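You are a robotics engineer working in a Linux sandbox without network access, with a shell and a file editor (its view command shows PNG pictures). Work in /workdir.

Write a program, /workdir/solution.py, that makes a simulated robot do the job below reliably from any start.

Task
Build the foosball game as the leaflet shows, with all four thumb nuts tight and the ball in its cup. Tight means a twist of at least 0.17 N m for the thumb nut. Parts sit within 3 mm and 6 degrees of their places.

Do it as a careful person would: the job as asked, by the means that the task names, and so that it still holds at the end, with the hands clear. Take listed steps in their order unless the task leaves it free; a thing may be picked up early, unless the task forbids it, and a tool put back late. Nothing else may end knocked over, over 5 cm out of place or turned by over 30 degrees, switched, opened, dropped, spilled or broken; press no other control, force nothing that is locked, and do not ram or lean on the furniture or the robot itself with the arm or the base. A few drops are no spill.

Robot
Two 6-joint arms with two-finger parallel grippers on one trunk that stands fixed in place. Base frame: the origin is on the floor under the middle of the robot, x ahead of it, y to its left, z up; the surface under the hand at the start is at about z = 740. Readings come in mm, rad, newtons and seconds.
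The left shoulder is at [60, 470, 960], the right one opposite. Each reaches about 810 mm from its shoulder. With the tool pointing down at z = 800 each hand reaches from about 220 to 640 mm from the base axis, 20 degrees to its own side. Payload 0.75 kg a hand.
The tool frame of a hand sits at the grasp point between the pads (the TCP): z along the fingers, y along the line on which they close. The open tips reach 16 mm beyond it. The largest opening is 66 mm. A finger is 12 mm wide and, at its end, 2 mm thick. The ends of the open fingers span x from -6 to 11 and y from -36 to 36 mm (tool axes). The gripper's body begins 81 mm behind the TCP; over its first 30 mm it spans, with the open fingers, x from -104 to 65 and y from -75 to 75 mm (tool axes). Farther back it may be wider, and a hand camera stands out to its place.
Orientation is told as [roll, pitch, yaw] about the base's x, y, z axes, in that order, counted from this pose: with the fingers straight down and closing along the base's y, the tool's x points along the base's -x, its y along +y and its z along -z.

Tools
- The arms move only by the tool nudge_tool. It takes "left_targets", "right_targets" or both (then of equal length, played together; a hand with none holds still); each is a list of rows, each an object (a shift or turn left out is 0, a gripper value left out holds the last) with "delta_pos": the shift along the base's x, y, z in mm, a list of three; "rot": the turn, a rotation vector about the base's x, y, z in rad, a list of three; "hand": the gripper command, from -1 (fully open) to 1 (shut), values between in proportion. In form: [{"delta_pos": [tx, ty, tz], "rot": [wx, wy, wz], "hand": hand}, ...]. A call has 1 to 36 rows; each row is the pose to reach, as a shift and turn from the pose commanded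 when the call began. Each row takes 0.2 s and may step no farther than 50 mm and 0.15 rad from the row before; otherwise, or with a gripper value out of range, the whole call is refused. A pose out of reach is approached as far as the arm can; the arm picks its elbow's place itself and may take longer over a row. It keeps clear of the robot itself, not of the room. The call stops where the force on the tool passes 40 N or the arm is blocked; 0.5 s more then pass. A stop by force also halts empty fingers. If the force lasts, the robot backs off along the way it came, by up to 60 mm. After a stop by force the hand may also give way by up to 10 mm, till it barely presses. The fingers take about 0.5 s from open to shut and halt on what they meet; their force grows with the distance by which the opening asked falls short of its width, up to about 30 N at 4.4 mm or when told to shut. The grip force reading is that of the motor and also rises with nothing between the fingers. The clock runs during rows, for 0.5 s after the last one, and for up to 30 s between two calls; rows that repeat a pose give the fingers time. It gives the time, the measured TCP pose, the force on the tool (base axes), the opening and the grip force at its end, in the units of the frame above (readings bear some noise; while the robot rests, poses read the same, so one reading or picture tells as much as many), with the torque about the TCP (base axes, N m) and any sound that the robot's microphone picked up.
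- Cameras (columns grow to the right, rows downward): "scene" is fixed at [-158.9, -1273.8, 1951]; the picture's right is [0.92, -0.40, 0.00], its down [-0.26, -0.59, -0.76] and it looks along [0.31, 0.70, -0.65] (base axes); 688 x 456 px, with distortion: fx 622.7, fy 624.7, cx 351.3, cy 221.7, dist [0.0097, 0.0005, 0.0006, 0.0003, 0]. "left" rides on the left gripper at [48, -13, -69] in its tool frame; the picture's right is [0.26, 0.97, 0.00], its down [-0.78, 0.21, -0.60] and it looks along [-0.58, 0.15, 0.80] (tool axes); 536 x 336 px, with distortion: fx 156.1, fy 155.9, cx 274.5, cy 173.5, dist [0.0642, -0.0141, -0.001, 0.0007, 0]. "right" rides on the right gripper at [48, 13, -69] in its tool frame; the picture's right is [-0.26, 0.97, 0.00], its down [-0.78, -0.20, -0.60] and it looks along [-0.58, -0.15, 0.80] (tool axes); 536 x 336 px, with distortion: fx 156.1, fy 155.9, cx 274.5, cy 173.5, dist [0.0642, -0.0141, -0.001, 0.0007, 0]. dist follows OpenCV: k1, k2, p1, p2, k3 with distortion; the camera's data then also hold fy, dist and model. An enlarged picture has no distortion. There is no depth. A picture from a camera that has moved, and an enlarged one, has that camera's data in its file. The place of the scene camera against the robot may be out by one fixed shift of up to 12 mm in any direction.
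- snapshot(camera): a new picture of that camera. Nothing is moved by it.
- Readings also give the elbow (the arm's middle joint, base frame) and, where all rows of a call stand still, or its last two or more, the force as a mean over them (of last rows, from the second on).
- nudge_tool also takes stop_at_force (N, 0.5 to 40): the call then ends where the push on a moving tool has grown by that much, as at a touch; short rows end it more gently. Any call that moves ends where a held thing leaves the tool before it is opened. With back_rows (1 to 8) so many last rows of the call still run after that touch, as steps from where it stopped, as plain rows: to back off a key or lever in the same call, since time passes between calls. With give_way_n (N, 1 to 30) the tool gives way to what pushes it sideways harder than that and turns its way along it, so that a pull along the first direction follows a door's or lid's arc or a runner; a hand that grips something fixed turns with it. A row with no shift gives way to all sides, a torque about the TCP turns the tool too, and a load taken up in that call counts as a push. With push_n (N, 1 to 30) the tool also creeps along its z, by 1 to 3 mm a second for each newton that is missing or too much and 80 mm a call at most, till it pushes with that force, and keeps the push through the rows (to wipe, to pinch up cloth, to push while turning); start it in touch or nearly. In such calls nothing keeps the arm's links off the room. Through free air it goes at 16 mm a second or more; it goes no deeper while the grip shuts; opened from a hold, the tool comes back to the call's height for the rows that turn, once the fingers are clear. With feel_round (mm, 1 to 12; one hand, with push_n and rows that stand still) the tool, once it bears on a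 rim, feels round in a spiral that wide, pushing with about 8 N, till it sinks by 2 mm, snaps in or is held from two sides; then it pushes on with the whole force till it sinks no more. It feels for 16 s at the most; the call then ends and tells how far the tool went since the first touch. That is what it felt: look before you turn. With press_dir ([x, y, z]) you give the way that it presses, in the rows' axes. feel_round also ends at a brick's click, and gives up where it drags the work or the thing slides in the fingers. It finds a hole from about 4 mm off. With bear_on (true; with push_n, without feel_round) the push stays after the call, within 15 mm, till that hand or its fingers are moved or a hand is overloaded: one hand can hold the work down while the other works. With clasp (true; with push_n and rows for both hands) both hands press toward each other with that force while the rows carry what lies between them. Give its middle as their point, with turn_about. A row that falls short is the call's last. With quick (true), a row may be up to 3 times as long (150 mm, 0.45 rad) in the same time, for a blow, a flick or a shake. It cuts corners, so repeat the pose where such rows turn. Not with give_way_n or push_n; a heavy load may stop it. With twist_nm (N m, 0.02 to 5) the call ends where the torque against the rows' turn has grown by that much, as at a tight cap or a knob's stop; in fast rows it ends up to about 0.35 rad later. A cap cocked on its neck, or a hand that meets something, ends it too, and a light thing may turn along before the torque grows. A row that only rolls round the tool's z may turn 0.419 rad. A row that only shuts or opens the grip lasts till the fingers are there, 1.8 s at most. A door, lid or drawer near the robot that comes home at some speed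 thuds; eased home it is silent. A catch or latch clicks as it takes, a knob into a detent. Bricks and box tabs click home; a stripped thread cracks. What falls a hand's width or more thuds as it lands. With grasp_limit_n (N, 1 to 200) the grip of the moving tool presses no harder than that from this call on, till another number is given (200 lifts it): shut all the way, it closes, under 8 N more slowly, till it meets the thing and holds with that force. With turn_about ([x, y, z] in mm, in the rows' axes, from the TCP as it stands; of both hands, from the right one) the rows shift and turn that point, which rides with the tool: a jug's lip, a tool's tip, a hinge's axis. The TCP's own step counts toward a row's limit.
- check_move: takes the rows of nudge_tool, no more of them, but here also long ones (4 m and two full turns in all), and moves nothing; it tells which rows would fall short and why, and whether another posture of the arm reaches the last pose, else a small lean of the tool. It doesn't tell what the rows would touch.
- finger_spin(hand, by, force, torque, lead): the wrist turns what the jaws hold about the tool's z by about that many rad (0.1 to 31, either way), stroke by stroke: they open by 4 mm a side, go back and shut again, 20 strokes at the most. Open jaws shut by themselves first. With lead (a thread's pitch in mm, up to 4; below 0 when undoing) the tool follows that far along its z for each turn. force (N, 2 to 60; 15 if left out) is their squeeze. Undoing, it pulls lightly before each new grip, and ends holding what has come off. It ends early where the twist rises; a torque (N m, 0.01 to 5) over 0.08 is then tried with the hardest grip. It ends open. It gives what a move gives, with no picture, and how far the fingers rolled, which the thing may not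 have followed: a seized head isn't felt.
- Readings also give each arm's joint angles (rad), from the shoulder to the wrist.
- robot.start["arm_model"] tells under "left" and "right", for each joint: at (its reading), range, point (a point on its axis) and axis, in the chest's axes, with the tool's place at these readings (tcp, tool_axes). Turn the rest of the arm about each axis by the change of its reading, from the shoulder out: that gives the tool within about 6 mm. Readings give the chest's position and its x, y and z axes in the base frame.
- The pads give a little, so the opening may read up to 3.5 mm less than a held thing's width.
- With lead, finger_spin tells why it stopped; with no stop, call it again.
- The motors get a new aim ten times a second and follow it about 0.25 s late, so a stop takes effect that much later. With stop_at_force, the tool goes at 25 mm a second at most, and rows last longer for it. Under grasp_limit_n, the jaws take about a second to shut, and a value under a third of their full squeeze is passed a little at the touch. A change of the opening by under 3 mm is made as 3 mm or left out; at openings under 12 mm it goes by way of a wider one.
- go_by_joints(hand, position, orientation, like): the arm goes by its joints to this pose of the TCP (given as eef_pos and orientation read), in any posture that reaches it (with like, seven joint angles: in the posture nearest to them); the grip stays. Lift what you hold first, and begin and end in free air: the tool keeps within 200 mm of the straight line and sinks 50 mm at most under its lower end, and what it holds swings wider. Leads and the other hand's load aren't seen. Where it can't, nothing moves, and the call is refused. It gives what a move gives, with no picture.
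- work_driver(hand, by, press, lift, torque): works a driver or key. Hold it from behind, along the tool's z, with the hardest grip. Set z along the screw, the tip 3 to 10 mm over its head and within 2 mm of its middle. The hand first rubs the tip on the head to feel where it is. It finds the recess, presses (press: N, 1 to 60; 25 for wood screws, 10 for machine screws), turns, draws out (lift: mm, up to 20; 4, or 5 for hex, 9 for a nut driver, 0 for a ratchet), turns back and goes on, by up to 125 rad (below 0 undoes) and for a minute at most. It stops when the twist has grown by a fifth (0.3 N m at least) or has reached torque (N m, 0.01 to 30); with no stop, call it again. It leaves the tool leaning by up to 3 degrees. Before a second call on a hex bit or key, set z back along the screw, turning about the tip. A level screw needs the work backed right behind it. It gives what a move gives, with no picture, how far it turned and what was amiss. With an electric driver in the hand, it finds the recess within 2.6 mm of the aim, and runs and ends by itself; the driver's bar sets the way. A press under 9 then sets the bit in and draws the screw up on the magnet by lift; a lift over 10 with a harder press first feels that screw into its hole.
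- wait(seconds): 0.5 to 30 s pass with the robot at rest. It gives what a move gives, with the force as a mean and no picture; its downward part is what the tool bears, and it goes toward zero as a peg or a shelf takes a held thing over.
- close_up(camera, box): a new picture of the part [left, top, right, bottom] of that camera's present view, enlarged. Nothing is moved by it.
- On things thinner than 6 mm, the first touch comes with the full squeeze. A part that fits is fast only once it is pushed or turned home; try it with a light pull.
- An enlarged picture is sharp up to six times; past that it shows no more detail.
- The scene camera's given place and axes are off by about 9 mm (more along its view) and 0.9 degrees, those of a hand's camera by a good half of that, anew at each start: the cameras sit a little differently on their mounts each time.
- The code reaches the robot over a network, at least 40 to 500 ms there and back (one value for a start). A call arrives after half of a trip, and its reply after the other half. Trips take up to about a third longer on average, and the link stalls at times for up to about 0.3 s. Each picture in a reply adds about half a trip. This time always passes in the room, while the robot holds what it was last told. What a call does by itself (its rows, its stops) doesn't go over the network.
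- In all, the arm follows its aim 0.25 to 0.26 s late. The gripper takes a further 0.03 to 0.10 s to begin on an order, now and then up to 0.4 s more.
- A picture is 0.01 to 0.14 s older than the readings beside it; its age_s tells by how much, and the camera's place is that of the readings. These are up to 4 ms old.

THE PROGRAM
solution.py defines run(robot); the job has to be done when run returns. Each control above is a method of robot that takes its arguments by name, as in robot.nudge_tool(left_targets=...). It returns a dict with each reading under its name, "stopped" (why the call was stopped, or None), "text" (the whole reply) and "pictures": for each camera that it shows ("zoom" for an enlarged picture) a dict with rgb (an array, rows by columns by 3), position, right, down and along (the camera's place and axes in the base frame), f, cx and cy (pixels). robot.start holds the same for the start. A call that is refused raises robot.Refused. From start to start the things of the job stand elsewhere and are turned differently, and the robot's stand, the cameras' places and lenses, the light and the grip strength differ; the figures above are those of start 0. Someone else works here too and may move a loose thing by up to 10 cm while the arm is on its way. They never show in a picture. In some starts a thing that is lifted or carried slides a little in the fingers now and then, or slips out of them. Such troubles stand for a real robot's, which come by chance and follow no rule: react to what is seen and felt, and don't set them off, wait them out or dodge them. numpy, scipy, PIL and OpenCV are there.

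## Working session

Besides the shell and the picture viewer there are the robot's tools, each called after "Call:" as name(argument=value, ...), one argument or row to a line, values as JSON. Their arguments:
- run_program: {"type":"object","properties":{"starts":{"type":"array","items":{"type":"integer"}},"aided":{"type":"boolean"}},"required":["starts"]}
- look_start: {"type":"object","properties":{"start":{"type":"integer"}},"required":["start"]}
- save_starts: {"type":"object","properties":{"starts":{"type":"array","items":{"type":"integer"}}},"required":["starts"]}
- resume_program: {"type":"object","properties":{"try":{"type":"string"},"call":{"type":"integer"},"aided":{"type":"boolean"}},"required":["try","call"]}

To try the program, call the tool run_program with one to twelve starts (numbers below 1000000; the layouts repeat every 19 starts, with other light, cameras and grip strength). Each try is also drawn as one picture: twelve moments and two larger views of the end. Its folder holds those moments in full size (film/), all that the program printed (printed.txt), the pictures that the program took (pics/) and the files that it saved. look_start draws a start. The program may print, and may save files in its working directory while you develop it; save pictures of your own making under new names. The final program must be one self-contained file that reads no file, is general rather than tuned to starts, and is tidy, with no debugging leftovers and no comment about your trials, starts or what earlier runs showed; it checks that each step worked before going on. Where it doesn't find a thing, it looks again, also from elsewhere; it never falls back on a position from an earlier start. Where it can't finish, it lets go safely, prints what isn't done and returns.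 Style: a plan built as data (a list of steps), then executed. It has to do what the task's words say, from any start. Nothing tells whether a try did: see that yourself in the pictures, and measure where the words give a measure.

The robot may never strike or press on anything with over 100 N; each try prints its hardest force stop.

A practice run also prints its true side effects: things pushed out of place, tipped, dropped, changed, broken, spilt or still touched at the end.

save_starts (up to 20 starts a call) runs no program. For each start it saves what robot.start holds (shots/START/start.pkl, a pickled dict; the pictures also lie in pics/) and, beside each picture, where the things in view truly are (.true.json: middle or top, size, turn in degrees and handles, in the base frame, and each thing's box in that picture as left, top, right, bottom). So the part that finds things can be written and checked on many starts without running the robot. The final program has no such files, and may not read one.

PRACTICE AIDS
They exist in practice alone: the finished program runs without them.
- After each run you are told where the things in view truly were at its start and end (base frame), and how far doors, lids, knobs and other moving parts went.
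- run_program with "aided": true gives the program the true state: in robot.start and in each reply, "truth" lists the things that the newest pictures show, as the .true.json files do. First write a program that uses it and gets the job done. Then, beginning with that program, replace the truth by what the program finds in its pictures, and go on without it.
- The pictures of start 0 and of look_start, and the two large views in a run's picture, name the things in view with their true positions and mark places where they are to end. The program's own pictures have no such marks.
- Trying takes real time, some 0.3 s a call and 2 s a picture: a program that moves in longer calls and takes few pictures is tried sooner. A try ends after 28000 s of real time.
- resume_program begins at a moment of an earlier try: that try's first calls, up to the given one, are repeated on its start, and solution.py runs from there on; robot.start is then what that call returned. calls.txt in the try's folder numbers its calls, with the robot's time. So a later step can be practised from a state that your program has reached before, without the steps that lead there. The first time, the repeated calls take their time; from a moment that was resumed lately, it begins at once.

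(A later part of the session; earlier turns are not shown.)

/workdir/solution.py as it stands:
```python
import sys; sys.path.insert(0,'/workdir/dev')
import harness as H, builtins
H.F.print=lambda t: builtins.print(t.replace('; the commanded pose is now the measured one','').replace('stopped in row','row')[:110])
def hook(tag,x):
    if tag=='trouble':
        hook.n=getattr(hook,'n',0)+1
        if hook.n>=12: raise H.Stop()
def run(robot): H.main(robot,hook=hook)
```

```bash
cd /workdir; ls runs/064_start107; cat runs/064_start107/printed.txt | tail -20
```

```text
calls.txt
ck1122.pkl
ck1281.pkl
ck1449.pkl
ck1518.pkl
ck1564.pkl
ck1630.pkl
ck320.pkl
ck412.pkl
ck455.pkl
ck496.pkl
ck536.pkl
ck578.pkl
ck62.pkl
ck686.pkl
ck757.pkl
ck946.pkl
film
film.png
log.txt
pics
printed.txt
rec
solution.py
rail on the plain side: the rail can't be seated as it is held
left: []
done 15
calls 1677 t 2910 cpu 382
```

View /workdir/runs/064_start112/film.png

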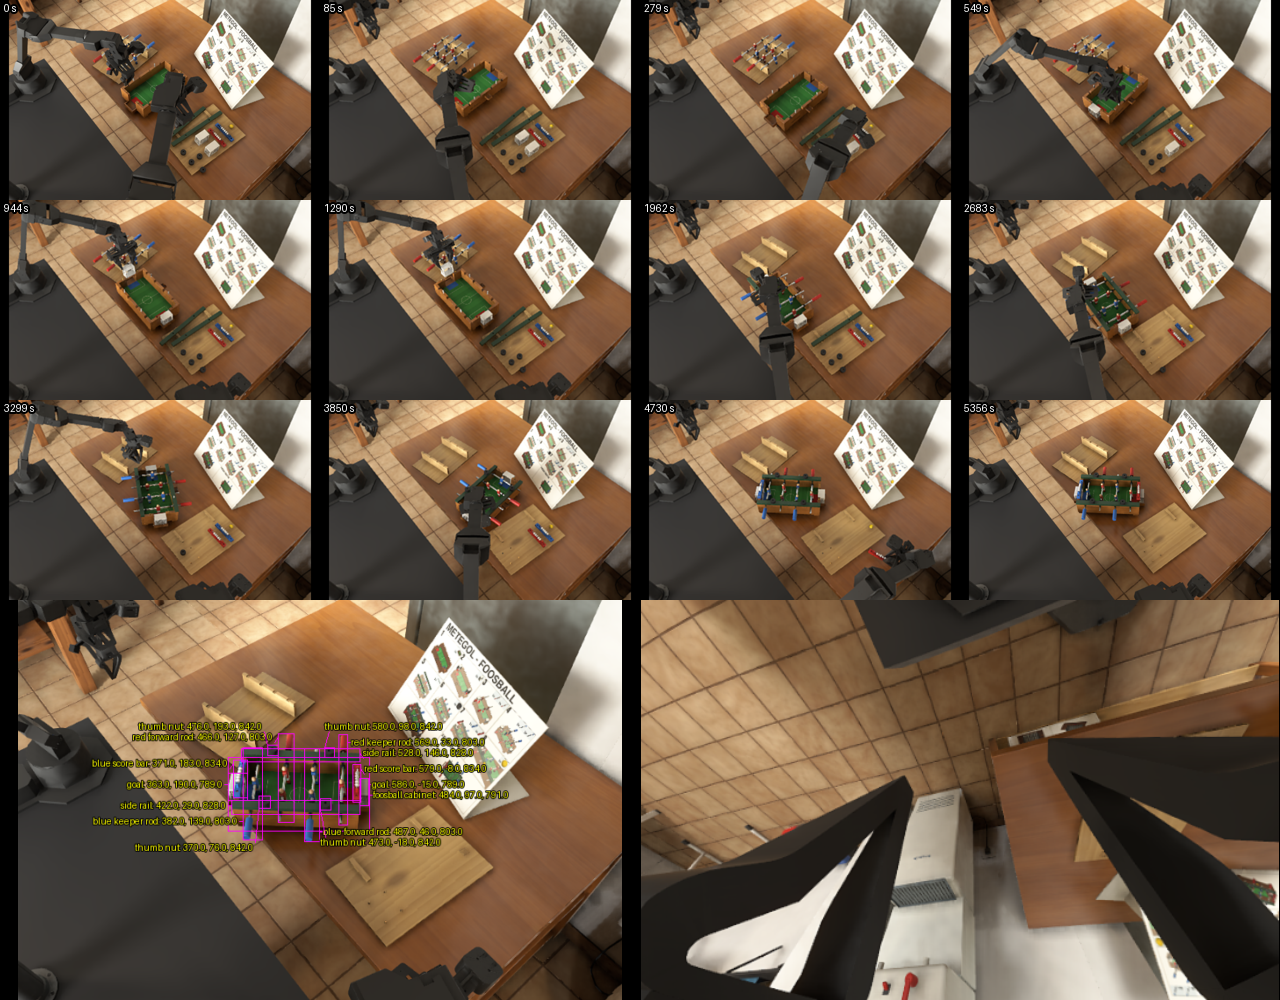

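```bash
cd /workdir; python3 dev/build.py; cmp solution.py /tmp/sol_064.py && echo same
for r in runs/064_start*; do echo $r; grep -i -E "tight|twist|wring" $r/log.txt | tail -6 | cut -c1-160; done | head -100; ls dev
```

```text
3139 lines, longest 146
same
runs/064_start107
c1441 t2484 wring twist=-0.010 opening=21.20
c1442 t2485 wring twist=0.010 opening=21.20
c1443 t2486 wring twist=0.050 opening=21.20
c1444 t2487 wring twist=0.070 opening=21.20
c1445 t2488 wring twist=0.36 opening=21.20
c1446 t2489 wring twist=0.48 opening=21.40
runs/064_start108
c1232 t2074 wring twist=0.050 opening=21.40
c1233 t2076 wring twist=0.040 opening=21.40
c1234 t2076 wring twist=0.18 opening=21.40
c1235 t2077 wring twist=0.29 opening=21.40
c1236 t2078 wring twist=0.36 opening=21.40
c1237 t2079 wring twist=0.38 opening=21.40
runs/064_start109
c1215 t1966 wring twist=0.090 opening=21.40
c1216 t1966 wring twist=0.13 opening=21.40
c1217 t1967 wring twist=-0.020 opening=21.40
c1218 t1968 wring twist=0.060 opening=21.40
c1219 t1969 wring twist=0.32 opening=21.10
c1220 t1970 wring twist=0.37 opening=21.10
runs/064_start110
c1276 t2343 wring twist=0.050 opening=21.30
c1277 t2344 wring twist=0.070 opening=21.30
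c1278 t2346 wring twist=0.000 opening=21.30
c1279 t2347 wring twist=0.10 opening=21.30
c1280 t2348 wring twist=0.39 opening=21.30
c1281 t2349 wring twist=0.45 opening=21.30
runs/064_start111
c1541 t2460 wring twist=-0.010 opening=21.30
c1542 t2461 wring twist=-0.020 opening=21.30
c1543 t2462 wring twist=-0.040 opening=21.30
c1544 t2463 wring twist=0.12 opening=21.30
c1545 t2464 wring twist=0.40 opening=21.30
c1546 t2465 wring twist=0.48 opening=21.30
runs/064_start112
c2124 t3814 wring twist=0.040 opening=21.20
c2125 t3816 wring twist=0.050 opening=21.20
c2126 t3816 wring twist=0.040 opening=21.20
c2127 t3818 wring twist=0.24 opening=21.20
c2128 t3819 wring twist=0.30 opening=21.20
c2129 t3820 wring twist=0.33 opening=21.20
runs/064_start113
c1285 t2218 wring twist=0.050 opening=21.30
c1286 t2220 wring twist=0.010 opening=21.30
c1287 t2220 wring twist=0.030 opening=21.30
c1288 t2221 wring twist=0.24 opening=21.30
c1289 t2222 wring twist=0.33 opening=21.10
c1290 t2223 wring twist=0.38 opening=21.10
runs/064_start114
c1337 t2322 wring twist=0.18 opening=22.90
c1338 t2323 wring twist=0.14 opening=22.60
c1339 t2324 wring twist=0.050 opening=22.00
c1340 t2326 wring twist=0.18 opening=21.50
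c1341 t2327 wring twist=0.42 opening=21.50
c1342 t2328 wring twist=0.55 opening=21.50
runs/064_start115
c1268 t1922 wring twist=0.10 opening=21.40
c1269 t1923 wring twist=0.17 opening=21.40
c1270 t1924 wring twist=0.18 opening=21.20
c1271 t1925 wring twist=0.29 opening=21.20
c1272 t1926 wring twist=0.38 opening=21.20
c1273 t1926 wring twist=0.49 opening=21.20
runs/064_start116
c1518 t2174 wring twist=0.030 opening=21.60
c1519 t2174 wring twist=0.010 opening=21.60
c1520 t2175 wring twist=0.060 opening=21.60
c1521 t2176 wring twist=0.14 opening=21.60
c1522 t2177 wring twist=0.26 opening=22.10
c1523 t2178 wring twist=0.25 opening=22.40
runs/064_start117
c1220 t1777 wring twist=0.020 opening=21.50
c1221 t1778 wring twist=0.030 opening=21.50
c1222 t1779 wring twist=0.050 opening=21.50
c1223 t1780 wring twist=0.24 opening=21.50
c1224 t1780 wring twist=0.32 opening=21.50
c1225 t1781 wring twist=0.33 opening=21.50
runs/064_start129
c1358 t2363 wring twist=0.12 opening=21.10
c1359 t2364 wring twist=0.090 opening=21.10
c1360 t2365 wring twist=0.11 opening=21.10
c1361 t2366 wring twist=0.090 opening=21.10
c1362 t2367 wring twist=0.10 opening=21.10
c1363 t2368 wring twist=0.48 opening=21.40
__pycache__
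aid.py
build.py
dims.py
draw.py
ed.py
env.py
ex.py
fr.py
goalstat.py
harness.py
lg.sh
liftstat.py
load.py
log.pkl
mont.py
nutstat.py
ortho.py
rec.py
recs.py
res.sh
show.py
state.pkl
state2.pkl
state3.pkl
state4.pkl
stub.py
t_boards.py
t_border.py
t_border2.py
t_border3.py
t_find.py
t_first.py
t_plan.py
t_right.py
t_shade.py
t_survey.py
tpose.py
tr.sh
truth.py
tune.py
```

```bash
cd /workdir; cat src/o_builder.py src/n_hands.py
```

```text
# ---------------------------------------------------------------- working through the plan

ATTEMPTS = 12


class Builder(Hands):
    """Carries out the steps of the plan, and starts a step afresh where something goes wrong."""

    def __init__(self, robot):
        super().__init__(robot)
        self.done, self.failed_grasps = [], []
        self.tries, self.relay_costs = dict.fromkeys(PLAN, 0), dict.fromkeys(PLAN, RELAY_COST)

    @property
    def waiting(self):
        return [step for step in PLAN if step not in self.done]

    def margin(self, step):
        """The reach to spare that a step is planned with; it grows with each setback."""
        return float(np.clip(5 + 5 * self.tries[step], 10, 25))

    def needs(self):
        """What each waiting step still asks of the cabinet's station."""
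        return {step: [Need.to_seat(step, self.arms, self.table, self.relay_costs[step], self.margin(step))
                       for _ in range(step not in self.table.seated)]
                + [Need.to_tighten(step, self.arms) for _ in range(step.screwed)] for step in self.waiting}

    def candidates(self, step):
        """The loose things that suit a step; one that lies in the cabinet has to go first."""
        return ([thing for thing in self.table.inside() if thing.kind is step.kind]
                or [thing for thing in self.table.loose if thing.kind is step.kind])

    def make_room(self, step):
        """The score bars cover the last pins to draw the cabinet by.

        So the first bar has to leave a pin in reach, and the second one all the work that follows.
        """
        table, needs = self.table, self.needs()
        firm = needs.pop(step) + [Need.to_take(thing, self.arms, table) for thing in table.inside() if thing.kind is step.kind]
        later, things = sum(needs.values(), []), self.candidates(step) * (step not in table.seated)
        if things and all(hemmed_in(thing, self.arms, table) for thing in things):
            self.inspect(things[0])
            firm.append(Berth(things[0]))
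        if step.kind in BARS.values():
            firm += [Handhold(other, self.arms) for other in needs if other.stage == step.stage]
            if len(needs) == 1:
                firm, later = firm + later, [Need.to_take(table.seated[rod], self.arms, table) for rod in SLIDING]
        self.station(firm, later)

    def next_step(self):
        """The step of the present stage that is easiest as the cabinet stands; of the score bars, the harder one."""
        here, needs, first = station_of(self.table.cabinet.pose), self.needs(), self.waiting[0]
        steps = sorted((step for step in needs if step.stage == first.stage),
                       key=lambda step: sum(need.cost(*here)[0] for need in needs[step]))
        return steps[-1 if first.kind in BARS.values() else 0]

    def plan(self, step, thing, relays=True):
        return plan_leg(self.arms, self.table, thing, step, self.margin(step), self.failed_grasps, relays)

    def choose(self, step):
        """The leg for the handiest loose thing that suits a step, once the hand hovers before it."""
        things = self.candidates(step)
        if len(things) > 1:
            things.sort(key=lambda thing: getattr(self.plan(step, thing, False), "cost", np.inf))
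        for thing in things:
            self.inspect(thing)
            for again in (True, True, False):
                leg = self.plan(step, thing)
                if not leg or leg.cost > 3 * self.relay_costs[step] + 8 + 10 * (thing.pose[2, 2] < 0.8):
                    break
                record("leg", None, arm=leg.arm.side, cost=leg.cost, last=leg.last, start=leg.tool, end=leg.end @ leg.grasp)
                if self.hover(leg) or not again:
                    return leg
        self.relay_costs[step] += 8
        raise Trouble(f"no hand can bring a {step.kind.name} to its seat")

    def review(self):
        """Looks where the rods have crept to, and whether all that nothing holds down is still in its seat."""
        table, views = self.table, self.locate_cabinet()
        for step in [step for step in self.done if not step.screwed]:
            thing, sliding = table.seated[step], step in SLIDING
            doubt = spread(0.2, (5.5, 0.4, 0.4), thing.pose) + thing.kind.sway(thing.pose) if sliding else spread(1, 1.5)
            found = fit(views, thing.kind.shape, thing.pose, doubt, table.bodies(thing))
            shows = found.share > 0.42 and (sliding or norm((found.pose - thing.pose)[:2, 3]) < 4.5)
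            record("reviewed", None, kind=thing.kind, share=found.share, count=found.count, shows=shows)
            if shows and sliding:
                thing.pose = found.pose
            over = Relief([table.seated[other].body for other in table.seated if other.stage > step.stage])
            if shows or found.count < 15 or over.gap(apply(thing.pose, thing.kind.skin)) < 0 or self.tries[step] > ATTEMPTS:
                continue
            self.done.remove(step)
            table.loose.append(table.seated.pop(step))
            if not self.is_seated(step, thing):
                raise Trouble(f"the {thing.kind.name} has left its seat")
            self.done.append(step)

    def fetch(self, step):
        """Brings a thing to the step's seat, by way of other places where no single grasp will do."""
        table = self.table
        self.tries[step] += 1
        missing = [s.kind for s in self.waiting if s not in table.seated]
        wanted = min(missing.count(step.kind), 1 + (self.tries[step] in (2, 3)))
        if sum(thing.kind is step.kind for thing in table.loose) < wanted or self.tries[step] % 4 == 0:
            self.survey(missing)
        for thing in self.candidates(step):
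            if norm((thing.pose - table.cabinet.pose @ step.seat)[:2, 3]) < 12 and self.is_seated(step, thing):
                return
        self.make_room(step)
        self.review()
        for _ in range(4):
            leg = self.choose(step)
            self.failed_grasps.append(leg.tool)
            self.take(leg)
            if leg.last:
                self.insert(step, leg.end)
                if not self.is_seated(step, leg.thing, leg.arm):
                    raise Trouble(f"the {step.kind.name} is not in its seat")
                return
            self.set_down(leg.end, leg.grasp, leg.openings[1])
        raise Trouble(f"the {step.kind.name} does not get nearer to its seat")

    def carry_out(self, step):
        """Does a step, unless one of an earlier stage has come undone and has to go first."""
        if step.stage > self.waiting[0].stage:
            return
        if step not in self.table.seated:
            self.fetch(step)
        if step.screwed:
            self.make_room(step)
            self.tighten(step)
        self.done.append(step)
        self.failed_grasps.clear()

    def free_hands(self):
        """Puts down what a hand still holds, opens the hands and lifts them clear."""
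        load = self.load
        if load and load.held:
            arm, kind = load.arm, load.thing.kind
            self.lift()
            relief, middle = self.table.relief(load.thing), load.thing.middle[:2]

            def preference(places):
                crowded = sum((relief.under(places, near) > TABLE + 30) | (relief.under(places, -near) < TABLE) for near in (40, 70))
                return (stretch(arm, places) + 0.4 * np.linalg.norm(places - middle, axis=1)
                        + 2 * np.abs(relief.under(places) - TABLE) + 50 * crowded)

            rest = kind.settled(arm.tool @ load.hold)[0]
            poses = np.vstack([pose(EZ * rise) @ leanings(kind, rest, False)[0] for rise in (0, 6)])
            places = spots(kind, rest, relief, self.table.cabinet.pose, preference, 400)
            choices = [load.ends(spot @ poses, 0.5 * poses[:, 2, 3] + 0.04 * (spot[2, 3] - TABLE) + 4 * narrow, relief)
                       for spot, narrow in places]
            best = min(choices, key=lambda ends: ends.cost[0], default=None)
            if best and best.possible[0]:
                self.set_down(best.pose[0], inverse(load.hold), best.opening[0])
        elif load:
            load.thing.pose = load.arm.tool @ load.hold
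        for arm in self.arms:
            if arm not in self.parked:
                self.let_go(arm, min(arm.opening + 12, OPEN))

    def attempt(self, title, action, *arguments):
        """Tells whether the action worked within a few attempts; a fit that has no solution is a setback like any other."""
        for count in range(ATTEMPTS):
            self.leniency = min(0.04 * count, 0.12)
            try:
                if count:
                    self.free_hands()
                    self.locate_cabinet()
                action(*arguments)
                return True
            except (Trouble, ValueError) as trouble:
                print(f"{title}: {trouble}")
                record("trouble", None, text=str(trouble))
        return False

    def prepare(self):
        self.calibrate()
        self.survey([step.kind for step in PLAN])

    def withdraw(self):
        self.free_hands()
        for arm in self.arms:
            self.park(arm)

    def finish(self):
        for step in SLIDING:
            if not self.attempt(step.title, self.centre, step):
                print(f"not done: centring the {step.title}")
        self.attempt("checking the game", self.review)

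    def build(self):
        going = self.attempt("looking round", self.prepare)
        while going and self.waiting:
            record("checkpoint", None, builder=self)
            step = self.next_step()
            going = self.attempt(step.title, self.carry_out, step)
            if not self.waiting:
                record("checkpoint", None, builder=self)
                self.finish()
        self.attempt("clearing the hands", self.withdraw)


def run(robot):
    builder = Builder(robot)
    builder.build()
    for step in builder.waiting:
        print(f"not done: {step.title}")


# ---------------------------------------------------------------- taking, seating and screwing

HOVER = 45.0
STROKE, TIGHT, PRYING, NUT_FLATS = 2.8, 0.29, 0.235, 21.3


class Load:
    """A thing in a hand; `hold` is its pose in the tool's frame."""

    def __init__(self, arm, thing, width):
        self.arm, self.thing, self.width = arm, thing, width
        self.hold, self.opening = inverse(arm.tool) @ thing.pose, OPEN

    @property
    def held(self):
        return bool(-4.5 < self.arm.opening - self.width < 2.5 and self.arm.opening > 1.5)

    def ends(self, poses, costs, relief):
        """The best of these poses for the thing as it sits in the fingers."""
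        return Ends(self.arm, Grasps([inverse(self.hold)], [self.width], [0]), poses, costs, relief, steepest=STEEPEST_RIGHTING)

    def feasible(self, place, grasp, relief):
        """A pose that was planned for this grasp, or as like it as the hand can make it now that the thing sits otherwise."""
        corners, askew = self.thing.kind.shape.corners, place @ grasp @ self.hold
        poses = np.array([pose(place[:3, 3], between(place, askew, share)[:3, :3]) for share in (0, 0.3, 0.6, 1)])
        poses[:, 2, 3] += apply(place, corners)[:, 2].min() - carried(poses, corners)[..., 2].min(1)
        ends = self.ends(poses, 4.0 * np.arange(len(poses)), relief)
        return ends.pose[0] if ends.possible[0] else poses[-1]


class Belief:
    """How far a held thing may truly be from where it seems to be: shifts along its x and y, and a turn."""

    def __init__(self):
        self.errors = np.random.default_rng(0).standard_t(4, (2500, 3)) * (0.5, 0.5, 0.25 * DEG)
        self.weights = np.ones(len(self.errors))

    def chances(self, offsets, gate):
        return np.prod([0.5 - 0.5 * np.tanh(excess / 0.4) for excess in gate.excesses(offsets[:, None] + self.errors)], axis=0)

    def best(self, gate):
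        offsets = np.vstack([np.zeros(3), -self.errors[:300]])
        return offsets[np.argmax(self.chances(offsets, gate) @ self.weights - 2 * np.abs(offsets) @ (1, 1, 100))]

    def rule_out(self, offsets, gate):
        self.weights *= np.prod(1 - 0.65 * self.chances(np.array(offsets), gate), axis=0)
        self.weights /= self.weights.mean()


def round_about(point, size):
    """The corners of a flat box round a point."""
    return point + block((-size, -size, -0.3 * size), (size, size, 0.3 * size))


def offset_of(place):
    return np.r_[place[:2, 3], math.atan2(place[1, 0], place[0, 0])]


class Hands(Scout):
    """The things that the hands can do."""

    def __init__(self, robot):
        super().__init__(robot)
        self.load = None

    def close_looks(self, arm, ahead, sizes):
        """A near view of what lies `ahead` of the fingers, and a wider one."""
        return [arm.look(round_about(apply(arm.tool, EZ * ahead), size)) for size in sizes]

    def close_in(self, arm, tool, opening, slack):
        """Slides the open fingers to a pose along their length and shuts them."""
        way = tool[:3, 2]
        arm.grip(opening)
        arm.glide(shifted(tool, -way * 22), 12)
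        for _ in range(3):
            arm.dip(shifted(tool, -way * 15), way)
            miss = apply(inverse(tool), apply(arm.tool, PAD)) - PAD + EZ * 15
            record("close in", None, miss=miss)
            if abs(miss[1]) < slack and abs(miss[0]) < 1.5:
                break
        arm.sink(15 - miss[2], way, 4)
        arm.grip(0)

    def shut_higher(self, arm, opening, widest):
        """Takes a new grip a little higher while the fingers have got hold of something wider than expected."""
        for _ in range(3):
            if arm.opening > widest:
                arm.grip(opening)
                arm.dip(shifted(arm.tool, EZ * 2.5))
                arm.grip(0)

    def let_go(self, arm, opening, underneath=False):
        """Opens the fingers and draws them back; if one is underneath the thing, they first go out level."""
        arm.relax()
        arm.grip(opening)
        self.load = None
        if underneath:
            arm.glide(arm.within_reach(shifted(arm.tool, EZ * 2 - 15 * unit(arm.tool[:3, 2] * (1, 1, 0)))), 3)
        arm.glide(arm.within_reach(arm.tool @ pose(-EZ * 32)), 8)

    # Taking.

    def hover(self, leg):
        """Looks at a thing from two places just before the grasp; tells whether it lies as the leg was planned for."""
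        arm, thing, tool, relief = leg.arm, leg.thing, leg.tool, self.table.relief()
        before = roomiest(arm, [tool @ pose(-EZ * (HOVER + more)) for more in (0, 15, 30, 45)], relief)
        self.go(arm, beside(arm, before, 32, relief), opening=OPEN)
        views = [arm.look(round_about(apply(tool, EZ * 10), 50))]
        self.go(arm, before)
        views += [arm.look(round_about(apply(tool, EZ * 10), size)) for size in (45, 160)[:1 + (thing.kind.shape.reach > 40)]]
        doubt = arm.doubt(thing.pose[:3, 3]) + loose_doubt(thing.kind, thing.pose, 5, 2.5, views[1].eye)
< truncated lines 323-416 >
...d)
            if rise > 10:
                self.go(arm, arm.within_reach(over), load)
            else:
                above = shifted(over, EZ * max(arm.tool[2, 3] - over[2, 3], 0))
                arm.follow(arm.line(arm.tool, above, 6) + arm.line(above, over, 6))
            cabinet = self.sight_both(2.0)
        seat, roll, belief = levelled(target), inverse(levelled(target)) @ target, Belief()
        if step.screwed:
            standing = self.stand_nut(cabinet, shifted(target, -EZ * step.above))
            arm.glide(shifted(cabinet @ seat, EZ * (top + 10)) @ inverse(load.hold), 8)
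            cabinet = self.sight_both()
            sight = standing[:3, :3] @ (arm.mount[:3, 3] - apply(load.hold, NUT.shape.high * EZ))
            seat = shifted(seat, sight / sight[2] * np.clip((standing @ load.hold)[2, 3] - RAIL_TOP, -2.5, 2.5))
            record("sounded", None, height=(standing @ load.hold)[2, 3] - RAIL_TOP)
        for gate in kind.gates:
            cabinet = self.pass_gate(cabinet, seat, roll, gate, belief)
        self.lower(cabinet @ seat, 0.0 if kind is BALL else -2.0)
        self.let_go(arm, ends.opening[0])

    def stand_nut(self, cabinet, seat):
        """Stands the held nut on the rail beside its seat; gives the tool's pose then, in the cabinet's frame.

        Its true height is known there, and that tells how far off it appears along the line of sight.
        """
        arm = self.load.arm
        tool = max((cabinet @ shifted(seat, EX * 30 * side) @ inverse(self.load.hold) for side in SIDES), key=arm.room)
        arm.glide(shifted(tool, EZ * 19), 8)
        arm.dip(shifted(tool, EZ * 3))
        arm.sink(arm.tool[2, 3] - tool[2, 3] + 5)
        standing = inverse(self.sight_cabinet(arm, self.close_looks(arm, 16, (38, 160)))) @ arm.tool
        arm.glide(shifted(tool, EZ * 19), 8)
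        return standing

    def lower(self, seat, height):
        """Sinks the held thing toward a height over its seat, as long as it follows."""
        arm = self.load.arm
        while True:
            left = (inverse(seat) @ arm.tool @ self.load.hold)[2, 3] - height
            if left < 0.3:
                return
            before = arm.tool[2, 3]
            arm.sink(min(left, 12), step=3)
            if left <= 12 or before - arm.tool[2, 3] < 6:
                return

    def pass_gate(self, cabinet, seat, roll, gate, belief):
        """Tries the likeliest aims in turn until the held thing sinks through a gate."""
        load = self.load
        arm, nut, stops = load.arm, load.thing.kind is NUT, []

        def now():
            return inverse(cabinet @ seat) @ arm.tool @ load.hold

        self.lower(cabinet @ seat, gate.level + 10)
        for _ in range(28):
            aim = belief.best(gate)
            for _ in range(5):
                arm.dip(cabinet @ seat @ flat_pose(*aim[:2], gate.level + 2.5, aim[2]) @ roll @ inverse(load.hold))
                tried = offset_of(now())
                record("dip", None, aim=aim, tried=tried, height=now()[2, 3] - gate.level)
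                chance, best = belief.chances(np.array([tried, aim]), gate) @ belief.weights
                if chance > 0.55 * best:
                    break
            if max(gate.excesses(tried - aim)) > 2.7:
                break
            bias = np.clip(np.median(stops) - 0.3, -0.5, 1.0) if nut and stops else 0.0
            for wanted in gate.depths:
                arm.sink(now()[2, 3] - gate.level + wanted + 2.9)
                record("peck", None, height=now()[2, 3] - gate.level, offset=offset_of(now()))
                cabinet = self.sight_both()
                depth, seen = gate.depth(now()), offset_of(now())
                record("seen", None, height=-depth, offset=seen)
                if max(gate.excesses(seen)) < 0.25:
                    wanted = min(wanted, 4.5)
                if depth < wanted + bias or max(gate.misses(seen)) > (1.1 * depth if nut else 5):
                    break
            else:
                return cabinet
            stops.append(depth)
            belief.rule_out([(tried + seen) / 2, seen], gate)
        raise Trouble(f"the {load.thing.kind.name} would not go in")

    def is_seated(self, step, thing, arm=None):
        """Looks from two sides whether a thing sits where it should; first from where `arm` let it go."""
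        table, kind = self.table, thing.kind
        seat = table.cabinet.pose @ (step.release if step.screwed else step.seat)
        thing.pose = min(seat @ kind.twins, key=lambda twin: turns_from(twin, thing.pose))
        local = inverse(table.cabinet.pose) @ thing.pose
        ends = np.outer((-1, 1), EX * min(kind.shape.high[0], 80))
        slants = [thing.pose[:3, :3] @ (x, y, -1) for y in (-0.8, 0.8, -0.5, 0.5) for x in (0, -0.4, 0.4)]
        sightings = []
        for _ in range(2):
            if arm and not sightings:
                arm.grip(OPEN)
                views = self.close_looks(arm, 45, (45, 160))
            else:
                arm = self.face(apply(thing.pose, ends + kind.shape.high * EZ), 190, directions=slants, blockers=table.bodies(thing))
                if not arm:
                    break
                views = [arm.look(thing.corners(25)), arm.look(table.cabinet.corners())]
            sightings.append((views, self.sight_cabinet(arm, views)))
            slants.sort(key=lambda slant: unit(slant) @ unit(thing.middle - views[0].eye))
        if not sightings:
            raise Trouble(f"no camera can be turned on the {kind.name}")
        views = [view for sighting in sightings for view in self.anchored(*sighting)]
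        thing.pose = wanted = table.cabinet.pose @ local
        shows = self.refit(views, thing, spread(2, 2.5) + kind.sway(wanted))
        miss = (apply(thing.pose, ends) - apply(wanted, ends)) @ wanted[:3, :3]
        miss[:, 2] -= np.clip(miss[:, 2], -step.above * step.screwed, 0)
        record("seated", None, miss=miss.round(1).tolist())
        if not shows or (np.abs(miss) > kind.play).any():
            return False
        table.loose.remove(thing)
        table.seated[step] = thing
        return True

    # Screwing.

    def grip_nut(self, arm, step, nut):
        """Centres the open fingers round a nut on its stud and shuts them; tells its height over its seat."""
        views = self.close_looks(arm, arm.tool[2, 3] - nut.pose[2, 3] - 8, (30, 120))
        cabinet = self.sight_cabinet(arm, views)
        nut.pose = cabinet @ shifted(step.seat, EZ * (nut.pose[2, 3] - TABLE - RAIL_TOP))
        shows = self.refit(views, nut, spread(0.5, (0.7, 0.7, 1.2)))
        x, y, height = apply(inverse(cabinet @ step.seat), nut.pose[:3, 3])
        if not shows or math.hypot(x, y) > 2.5:
            self.table.loose.append(self.table.seated.pop(step))
            raise Trouble("the nut is not on its stud")
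        tool = pose(nut.pose[:3, 3] + EZ * NUT_GRIP, swing(arm.tool[:3, 2], -EZ) @ arm.tool[:3, :3])
        nut.pose = self.table.cabinet.pose @ shifted(step.seat, EZ * height)
        if arm.tool[2, 3] > tool[2, 3] + 10:
            arm.glide(shifted(tool, EZ * 8), 8, opening=38)
        for _ in range(3):
            if norm(arm.tool[:2, 3] - tool[:2, 3]) < 0.8 and abs(arm.tool[2, 3] - tool[2, 3]) < 1.2:
                break
            arm.dip(tool)
        arm.grip(0)
        record("nut", None, height=height, miss=difference(arm.tool, tool), opening=arm.opening)
        if not 18 < arm.opening < 26:
            raise Trouble("the fingers did not get the nut")
        return height

    def tighten(self, step):
        """Turns a nut down stroke by stroke, and then slowly until it takes the twist that counts as tight."""
        nut, bound = self.table.seated[step], False
        over = pose(nut.pose[:3, 3] + EZ * (NUT_GRIP + 24), DOWN)
        arm = max(self.arms, key=lambda a: min(a.link.longest - norm(a.link.wrist(over) - a.link.shoulder), 25) - 5 * (a in self.parked))
        over = over @ flat_pose(0, 0, 0, wrap(-STROKE - arm.reading_for(over)[5]))
        self.go(arm, arm.within_reach(over), opening=OPEN)
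        for _ in range(18):
            height = self.grip_nut(arm, step, nut)
            careful = bound or height < 1.7
            tight = careful and self.wring(arm)
            if not careful:
                bound = bool(arm.roll(STROKE - arm.read[5], 0.4, 0.9, twist_nm=0.14)["stopped"])
                record("stroke", None, stopped=bound, angle=arm.read[5], moment=arm.reply[f"{arm.side}_moment"])
            arm.relax()
            arm.grip(38)
            if tight or bound:
                arm.glide(arm.within_reach(pose(nut.pose[:3, 3] + EZ * (NUT_GRIP + 24), arm.tool[:3, :3])), 8)
            else:
                arm.sink(-5, step=5)
            if tight and height < 2.2:
                nut.pose = self.table.cabinet.pose @ step.seat
                return
            arm.roll(-STROKE - arm.read[5], 0.4)
        raise Trouble("the nut does not get tight")

    def wring(self, arm):
        """Turns a gripped nut step by step, in smaller ones while it binds; tells whether it got tight.

        With a weak grip the nut's corners pry the fingers open before the full twist shows.
        """
        twists, narrowest = [0.0, 0.0], arm.opening
        while arm.read[5] < STROKE - 0.15 and len(twists) < 60 and arm.opening > NUT_FLATS - 0.7:
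            angle = min(0.1 if max(twists[-6:]) > 0.15 else 0.35, STROKE - arm.read[5])
            twists.append(arm.roll(angle, 0.4)[f"{arm.side}_moment"][2])
            narrowest = min(narrowest, arm.opening)
            record("wring", None, twist=twists[-1], opening=arm.opening)
            if sorted(twists[-4:])[-2] > (PRYING if arm.opening > narrowest + 0.55 else TIGHT) or twists[-1] > 1.6 * TIGHT:
                return True
        return False

    # Centring.

    def sight_creep(self, step):
        """How far a seated rod has slid from the middle."""
        table, rod = self.table, self.table.seated[step]
        arm = self.face(rod.corners(), 240)
        if not arm:
            raise Trouble(f"no camera can be turned on the {step.title}")
        views = [arm.look(rod.corners(20)), arm.look(table.cabinet.corners())]
        views = self.anchored(views, self.sight_cabinet(arm, views))
        rod.pose = seat = table.cabinet.pose @ step.seat
        if not self.refit(views, rod, spread(0.2, (5.5, 0.4, 0.4), seat)):
            raise Trouble(f"the {step.title} does not show in its slots")
        record("creep", None, creep=apply(inverse(seat), rod.pose[:3, 3]))
        return apply(inverse(seat), rod.pose[:3, 3])[0]

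    def slide(self, step, distance):
        """Takes hold of a seated rod and slides it along its slots."""
        table, rod = self.table, self.table.seated[step]
        picks = {arm: Ends(arm, grasps_of(rod.kind), rod.pose[None], 0.0, table.relief(rod), margin=8.0) for arm in self.arms}
        leg = min((Leg(arm, rod, pick, pick, True) for arm, pick in picks.items()), key=lambda leg: leg.cost)
        if not np.isfinite(leg.cost):
            raise Trouble(f"no hand reaches the {step.title}")
        arm, places = leg.arm, []
        self.hover(leg)
        self.close_in(arm, leg.tool, leg.openings[0], 1.0)
        for _ in range(12):
            seat = self.sight_cabinet(arm, self.close_looks(arm, 16, (160,))) @ step.seat
            places.append(apply(inverse(seat) @ arm.tool, PAD)[0])
            left = distance - (places[-1] - places[0])
            record("slid", None, left=left)
            if abs(left) < 0.8:
                break
            arm.sink(np.clip(0.7 * left, -2.5, 2.5), seat[:3, 0], 3)
        self.let_go(arm, leg.openings[0])

    def centre(self, step):
        """Slides a rod back to the middle if it has crept along its slots."""
        for _ in range(3):
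            creep = self.sight_creep(step)
            if abs(creep) < 1.7:
                return
            self.slide(step, -creep)
        if abs(self.sight_creep(step)) > 2.2:
            raise Trouble(f"the {step.title} can't be brought to the middle")

    # Towing.

    def grip_pin(self, pin, shift):
        """Takes hold of a stud or pin so that the hand can draw it by this shift."""
        table, choices = self.table, []
        top = table.cabinet.pose @ pose(PINS[pin])
        for arm in self.arms:
            _, tools, costs = Ends(arm, grasps_of(PIN), top @ PIN.twins, 0.0, table.relief()).all
            room = arm.room(pose(shift) @ tools)
            costs = costs + np.maximum(0, 1.5 - room / 12) + 0.3 * (arm in self.parked) + 0.4 * carried(tools, PAD[None])[:, 0, 2]
            choices += [(cost, arm, tool) for cost, tool in zip(costs, tools)]
        cost, arm, tool = min(choices, key=lambda choice: choice[0], default=(np.inf, None, None))
        if not np.isfinite(cost):
            raise Trouble("no hand can take hold of the cabinet")
        local = inverse(table.cabinet.pose) @ tool
        self.go(arm, arm.within_reach(tool @ pose(-EZ * HOVER)), opening=30)
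        cabinet = self.sight_cabinet(arm, self.close_looks(arm, HOVER + 16, (45, 160)), 5)
        self.close_in(arm, cabinet @ local, 17, 2.0)
        self.shut_higher(arm, 17, 8)
        record("pin", None, opening=arm.opening)
        if not 2.5 < arm.opening < 8:
            raise Trouble("the fingers did not get the pin")
        return arm

    def station(self, firm, later):
        """Draws the cabinet, pull by pull, to where the firm needs are met, and the later ones as far as can be."""
        table, arm, held, series = self.table, None, None, []
        for made in range(45):
            series = plan_tow(table, self.arms, firm, later, made, held, series)
            if not series:
                break
            pin, heading, steps = series.pop(0)
            series = [[pin, heading, steps - 2]] * (steps > 2) + series
            way = turn(EZ * heading * DEG) @ EX * TOW_STEP
            shift = way * min(steps, 2)
            if pin != held or arm.room(shifted(arm.tool, shift)) < 0:
                if arm:
                    self.let_go(arm, 17)
                arm, held = self.grip_pin(pin, way * steps), pin
                level = arm.tool
            before = arm.tool[:3, 3]
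            arm.haul(arm.within_reach(pose(np.r_[before[:2], level[2, 3]] + shift, level[:3, :3])))
            gone = arm.tool[:3, 3] - before
            centre, yaw = towed(*station_of(table.cabinet.pose), flat(PINS[pin]), flat(gone))
            table.move_cabinet(flat_pose(centre[0].real, centre[0].imag, TABLE, yaw[0]))
            record("pull", None, pin=pin, shift=shift, gone=gone, opening=arm.opening, to=table.cabinet.pose)
            with contextlib.suppress(Trouble):
                if arm.opening > 2.5:
                    self.sight_cabinet(arm, self.close_looks(arm, 30, (200,)), 6)
                    continue
            self.let_go(arm, 17)
            self.locate_cabinet()
            arm = held = None
        if arm:
            self.let_go(arm, 17)
```

```bash
cd /workdir; cat dev/truth.py | head -30; tail -3 runs/064_start107/calls.txt | cut -c1-200; ls runs/064_start107/film | head -40; cat src/d_kinds.py
```

```text
import json,glob
def things(k):
    out={}
    for cam in('scene','left','right'):
        for t in json.load(open(f'/workdir/shots/{k}/pics/000_{cam}.true.json'))['things']:
            out[(t['name'],tuple(t['centre']))]=t
    return list(out.values())
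if __name__=='__main__':
    ab={'foosball cabinet':'CAB','red keeper rod':'rk','blue forward rod':'bf','red forward rod':'rf','blue keeper rod':'bk','side rail':'rail','goal':'goal','red score bar':'rbar','blue score bar':'bbar','yellow ball':'ball','thumb nut':'nut'}
    for k in range(14):
        print(k,' '.join('%s(%d,%d,%d|%d%s)'%(ab.get(t['name'],t['name']),*t['centre'],t['yaw'],' t%d'%t['tilt'] if t['tilt'] else '') for t in sorted(things(k),key=lambda t:ab.get(t['name']))))
1675 2904.8 s nudge_tool
1676 2906.5 s nudge_tool
1677 2910.4 s nudge_tool
00_0s.png
01_60s.png
02_174s.png
03_272s.png
04_419s.png
05_649s.png
06_1017s.png
07_1254s.png
08_1547s.png
09_1908s.png
10_2473s.png
11_2911s.png


class Gate:
    """A level on a thing's way down to its seat, at which some of its points must be well aimed.

    points: x, y, whether a miss along x and along y counts, and how large it may be.
    depths: how far below the level the thing has to be seen, stage by stage, to count as through.
    """

    def __init__(self, level, points, depths=(1.6,)):
        self.level, self.points, self.depths = level, points, depths

    def misses(self, offsets):
        """By how much its points are off, in the directions that count, at these offsets."""
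        x, y, yaw = np.moveaxis(offsets, -1, 0)
        return [np.hypot(along * (x - yaw * py), across * (y + yaw * px)) for px, py, along, across, _ in self.points]

    def excesses(self, offsets):
        return [miss - point[4] for miss, point in zip(self.misses(offsets), self.points)]

    def depth(self, place):
        """How far the highest of its points is below its level."""
        return self.level - apply(place, [(x, y, 0) for x, y, *_ in self.points])[:, 2].max()


class Kind:
    """What is known of one sort of thing.

    key: the colour that gives it away. rests: the directions in it that may point up.
    twins: in how many turns about z it is the same. grips: point, closing line, width, cost.
    gates: the narrow places on its way down to its seat.
    marks: points of which the camera should see one while the thing is held.
    rolls: by how much it may be turned about x when it is put in its place.
    tips: further directions that may point up when it leans on something.
    leans: from which angles it falls back to its first rest.
    guises: turns about its middle, after which its outline may look much the same.
    play: how far off along x, y and z it may seem when it is in its place.
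    square: it is large and stands level on the table, about square to the robot.
    sure: how well a find from afar has to match to be believed; shadows mimic what is small and black.
    """

    def __init__(self, name, shape, key, count=1, rests=(EZ,), twins=1, grips=(), gates=(), marks=(),
                 rolls=(0,), tips=(), leans=(12, 24), guises=(), play=2.3, square=False, sure=0.57):
        self.name, self.shape, self.key, self.count, self.square = name, shape, MATERIAL[key], count, square
        self.rests, self.twins, self.play, self.sure, self.large = unit(rests), spins(twins), play, sure, shape.reach > 100
        self.grips, self.gates, self.marks, self.tips, self.leans = grips, gates, marks, tips, leans
        self.skin = np.vstack([shape.corners, shape.edges[::4, :3]])
        self.bulk = grid(*(np.linspace(a, b, int((b - a) / 20) + 2) for a, b in zip(shape.low, shape.high)))
        self.rolls = np.array([pose(rotation=turn(EX * roll * DEG)) for roll in rolls])
        self.guises = [pose(shape.middle, rotation) @ pose(-shape.middle) for rotation in guises]

    def resting(self, up):
        """Its pose on a level at height 0 with this direction up."""
        rotation = swing(up, EZ)
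        return pose(-EZ * (self.shape.corners @ rotation[2]).min(), rotation)

    def settled(self, place):
        """The number of the rest to which it falls when it is let go at this pose, and its pose then."""
        nearness = (place @ self.twins)[:, 2, :3] @ self.rests.T + 0.2 * (np.arange(len(self.rests)) == 0)
        twin, rest = np.unravel_index(nearness.argmax(), nearness.shape)
        rotation = (place @ self.twins[twin])[:3, :3]
        return int(rest), pose(place[:3, 3], swing(rotation @ self.rests[rest], EZ) @ rotation)

    def sway(self, place):
        """The doubt about the pose of a thing that rolls freely about its x."""
        return spread((10 * (len(self.rolls) > 1), 0, 0), 0, place)


class Thing:
    """One thing on the table, at the pose where it was last seen."""

    def __init__(self, kind, place):
        self.kind, self.pose = kind, place

    @property
    def body(self):
        return self.kind.shape, self.pose

    @property
    def middle(self):
        return apply(self.pose, self.kind.shape.middle)

    def corners(self, margin=0.0):
        return apply(self.pose, block(self.kind.shape.low - margin, self.kind.shape.high + margin))

    def spans(self, point, margin):
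        """Whether a point is within a margin of its box."""
        shape = self.kind.shape
        return (np.abs(apply(inverse(self.pose), point) - shape.middle) < (shape.high - shape.low) / 2 + margin).all()


def rod_kind(colour, role):
    men = (0,) if role == "keeper" else (-34, 34)
    places = (-40, -30, -20, 22) if role == "keeper" else (-14, -5, 5, 14)
    grips = [(EX * x, turn(EX * roll * DEG) @ EY, 7, 0.015 * abs(x + 20)) for x in places for roll in range(0, 180, 15)]
    return Kind(f"{colour} {role} rod", rod_shape(colour, men), colour, rests=(EZ, EY, -EY), grips=grips,
                gates=[Gate(11.3, [(s * 79, 0, 0, 1, 3.0) for s in SIDES] + [(0, 0, 1, 0, 1.5)])],
                rolls=(-30, -15, 0) + ((8,) if role == "keeper" else (15, 30)), play=(5, 4, 4))


def bar_kind(colour):
    grips = [((x, 0, 7), EY, 16, 0.02 * abs(x)) for x in range(-24, 25, 12)]
    grips += [((x, 0, z), EY, 16, cost) for x in (-18, 0, 18) for z, cost in ((8.6, 0.6), (2.2, 2.0))]
    grips += [((0, 0, 12), EZ, 24.5, 1.0)] + [((s * 47, 0, 5.4), EZ, 10.8, 1.2) for s in SIDES]
    return Kind(f"{colour} score bar", bar_shape(colour), colour, rests=(EZ, EY, -EZ), twins=2, grips=grips, leans=(31, 34),
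                tips=[unit((0, 1, -1))], guises=[turn(EX * angle * DEG) for angle in range(45, 360, 45)],
                gates=[Gate(9.0, [(s * 43, 0, 1, 1, 1.5) for s in SIDES])])


GOAL = Kind("goal", goal_shape(), "white", 2, (EZ, EY, EX), tips=[unit((s, 0, 0.9)) for s in SIDES], sure=0.7,
            grips=[((x, 0, 44), EY, 54, 0.02 * abs(x)) for x in (-8, 0, 5, 9)]
            + [((0, y, 46), EX, 32, 0.5 + 0.02 * abs(y)) for y in (-12, 0, 12)],
            gates=[Gate(57.0, [(-11, -27, 0, 1, 0.8), (-16, 27, 0, 1, 0.8)], (1.6, 5.5)),
                   Gate(8.6, [(s * 16, s * 27, 1, 0, 0.9) for s in SIDES] + [(16, 0, 0, 1, 0.7)], (1.6, 7.0))])
RODS = {(colour, role): rod_kind(colour, role) for colour in ("red", "blue") for role in ("keeper", "forward")}
RAIL = Kind("rail", rail_shape(), "rail", 2, (EZ, EY), 2, leans=(40, 46), guises=[turn(EX * s * 22 * DEG) for s in SIDES],
            grips=[((x, 0, 7), EY, 18, 0.6 * abs(x / 26) ** 3) for x in range(-39, 40, 13)]
            + [((x, 0, 6), EZ, 12, 0.6 * abs(x / 26) ** 3) for x in (-26, 0, 26)],
            marks=[(s * STUD[0], 0, RAIL_HEIGHT) for s in SIDES], play=(2.3, 2.3, 4),
            gates=[Gate(21.0, [(s * STUD[0], 0, 1, 1, 1.2) for s in SIDES], (1.6, 4.5))])
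NUT = Kind("thumb nut", nut_shape(), "black", 4, (EZ, (0.74, 0, 0.67), EX, -EZ), 24, sure=0.68,
           grips=[(EZ * 10.4, EY, 24, 0.0), (EZ * 7.5, EY, 24, 2.5), (EZ * 8, EZ, 16, 3.0)],
           guises=[spin[:3, :3] @ turn(EX * tilt * DEG) for tilt, count in ((28, 6), (58, 8), (152, 4), (180, 1)) for spin in spins(count)],
           gates=[Gate(3.0, [(0, 0, 1, 1, 0.85)] + [(5 * s, 5 * t, 0, 0, 2) for s in SIDES for t in SIDES], (2.0,))])
BARS = {colour: bar_kind(colour) for colour in ("red", "blue")}
BALL = Kind("ball", Shape([sphere("yellow", (0, 0, 0), BALL_RADIUS)]), "yellow", twins=24, play=5.0,
            grips=[((0, 0, 0), EY, 18, 0.0), ((0, 0, 2.3), EY, 18, 2.0)], gates=[Gate(0.0, [(0, 0, 1, 1, 2.2)], ())])
FRAME = Kind("cabinet", CABINET, "pitch")
LEAFLET = Kind("leaflet", leaflet_shape(), "white", square=True)
TRAY = Kind("tray", tray_shape(), "board", square=True)
RACK = Kind("rack", rack_shape(), "board", square=True)
PIN = Kind("pin", Shape([cylinder("steel", EZ * -9, EZ * 0, 2.8), cylinder("wood", EZ * -20, EZ * -9, 30)]), "steel", twins=24,
           grips=[(EZ * z, EY, 5.5, 0.0) for z in (0.3, -1.5)])
PINS = np.array([(s * x, t * y, z) for x, y, z in ((*STUD, STUD_TOP), (141, 43, PIN_TOP)) for s in SIDES for t in SIDES])


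# ---------------------------------------------------------------- the plan

class Step:
    """Puts a thing in its seat, given in the cabinet's frame. Steps of one stage may go in any order.

    The thing is let go `above` its seat; a screwed thing is then turned down and tightened.
    """

    def __init__(self, stage, title, kind, seat, above=0.0, screwed=False):
        self.stage, self.title, self.kind, self.above, self.screwed = stage, title, kind, above, screwed
        self.seat = flat_pose(*seat[:3], seat[3] * DEG)
        self.release = shifted(self.seat, EZ * above)


PLAN = [
    Step(1, "goal at the red end", GOAL, (-151.8, 0, POCKET_FLOOR, 180)),
    Step(1, "goal at the blue end", GOAL, (151.8, 0, POCKET_FLOOR, 0)),
    Step(2, "red keeper rod", RODS["red", "keeper"], (-105, 0, ROD_LEVEL, 90)),
    Step(2, "red forward rod", RODS["red", "forward"], (35, 0, ROD_LEVEL, 90)),
    Step(3, "blue keeper rod", RODS["blue", "keeper"], (105, 0, ROD_LEVEL, -90)),
    Step(3, "blue forward rod", RODS["blue", "forward"], (-35, 0, ROD_LEVEL, -90)),
    Step(4, "rail on the cup's side", RAIL, (0, -STUD[1], WALL_TOP, 0)),
    Step(4, "rail on the plain side", RAIL, (0, STUD[1], WALL_TOP, 0)),
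    Step(5, "nut at the red end, cup's side", NUT, (-STUD[0], -STUD[1], RAIL_TOP, 0), above=6.0, screwed=True),
    Step(5, "nut at the blue end, cup's side", NUT, (STUD[0], -STUD[1], RAIL_TOP, 0), above=6.0, screwed=True),
    Step(5, "nut at the red end, plain side", NUT, (-STUD[0], STUD[1], RAIL_TOP, 0), above=6.0, screwed=True),
    Step(5, "nut at the blue end, plain side", NUT, (STUD[0], STUD[1], RAIL_TOP, 0), above=6.0, screwed=True),
    Step(6, "red score bar", BARS["red"], (-141, 0, WALL_TOP, 90)),
    Step(6, "blue score bar", BARS["blue"], (141, 0, WALL_TOP, 90)),
    Step(7, "ball in its cup", BALL, (0, -98.3, 67.0, 0), above=7.0),
]
SLIDING = [step for step in PLAN if step.kind in RODS.values()]


@functools.lru_cache(maxsize=None)
def built(steps):
    """The cabinet with the things of these steps in their seats, as one kind of thing."""
    solids = [solid.placed(step.seat) for step in steps for solid in step.kind.shape.solids]
    return Kind("cabinet", Shape(CABINET.solids + solids, CABINET.lines), "pitch")
```

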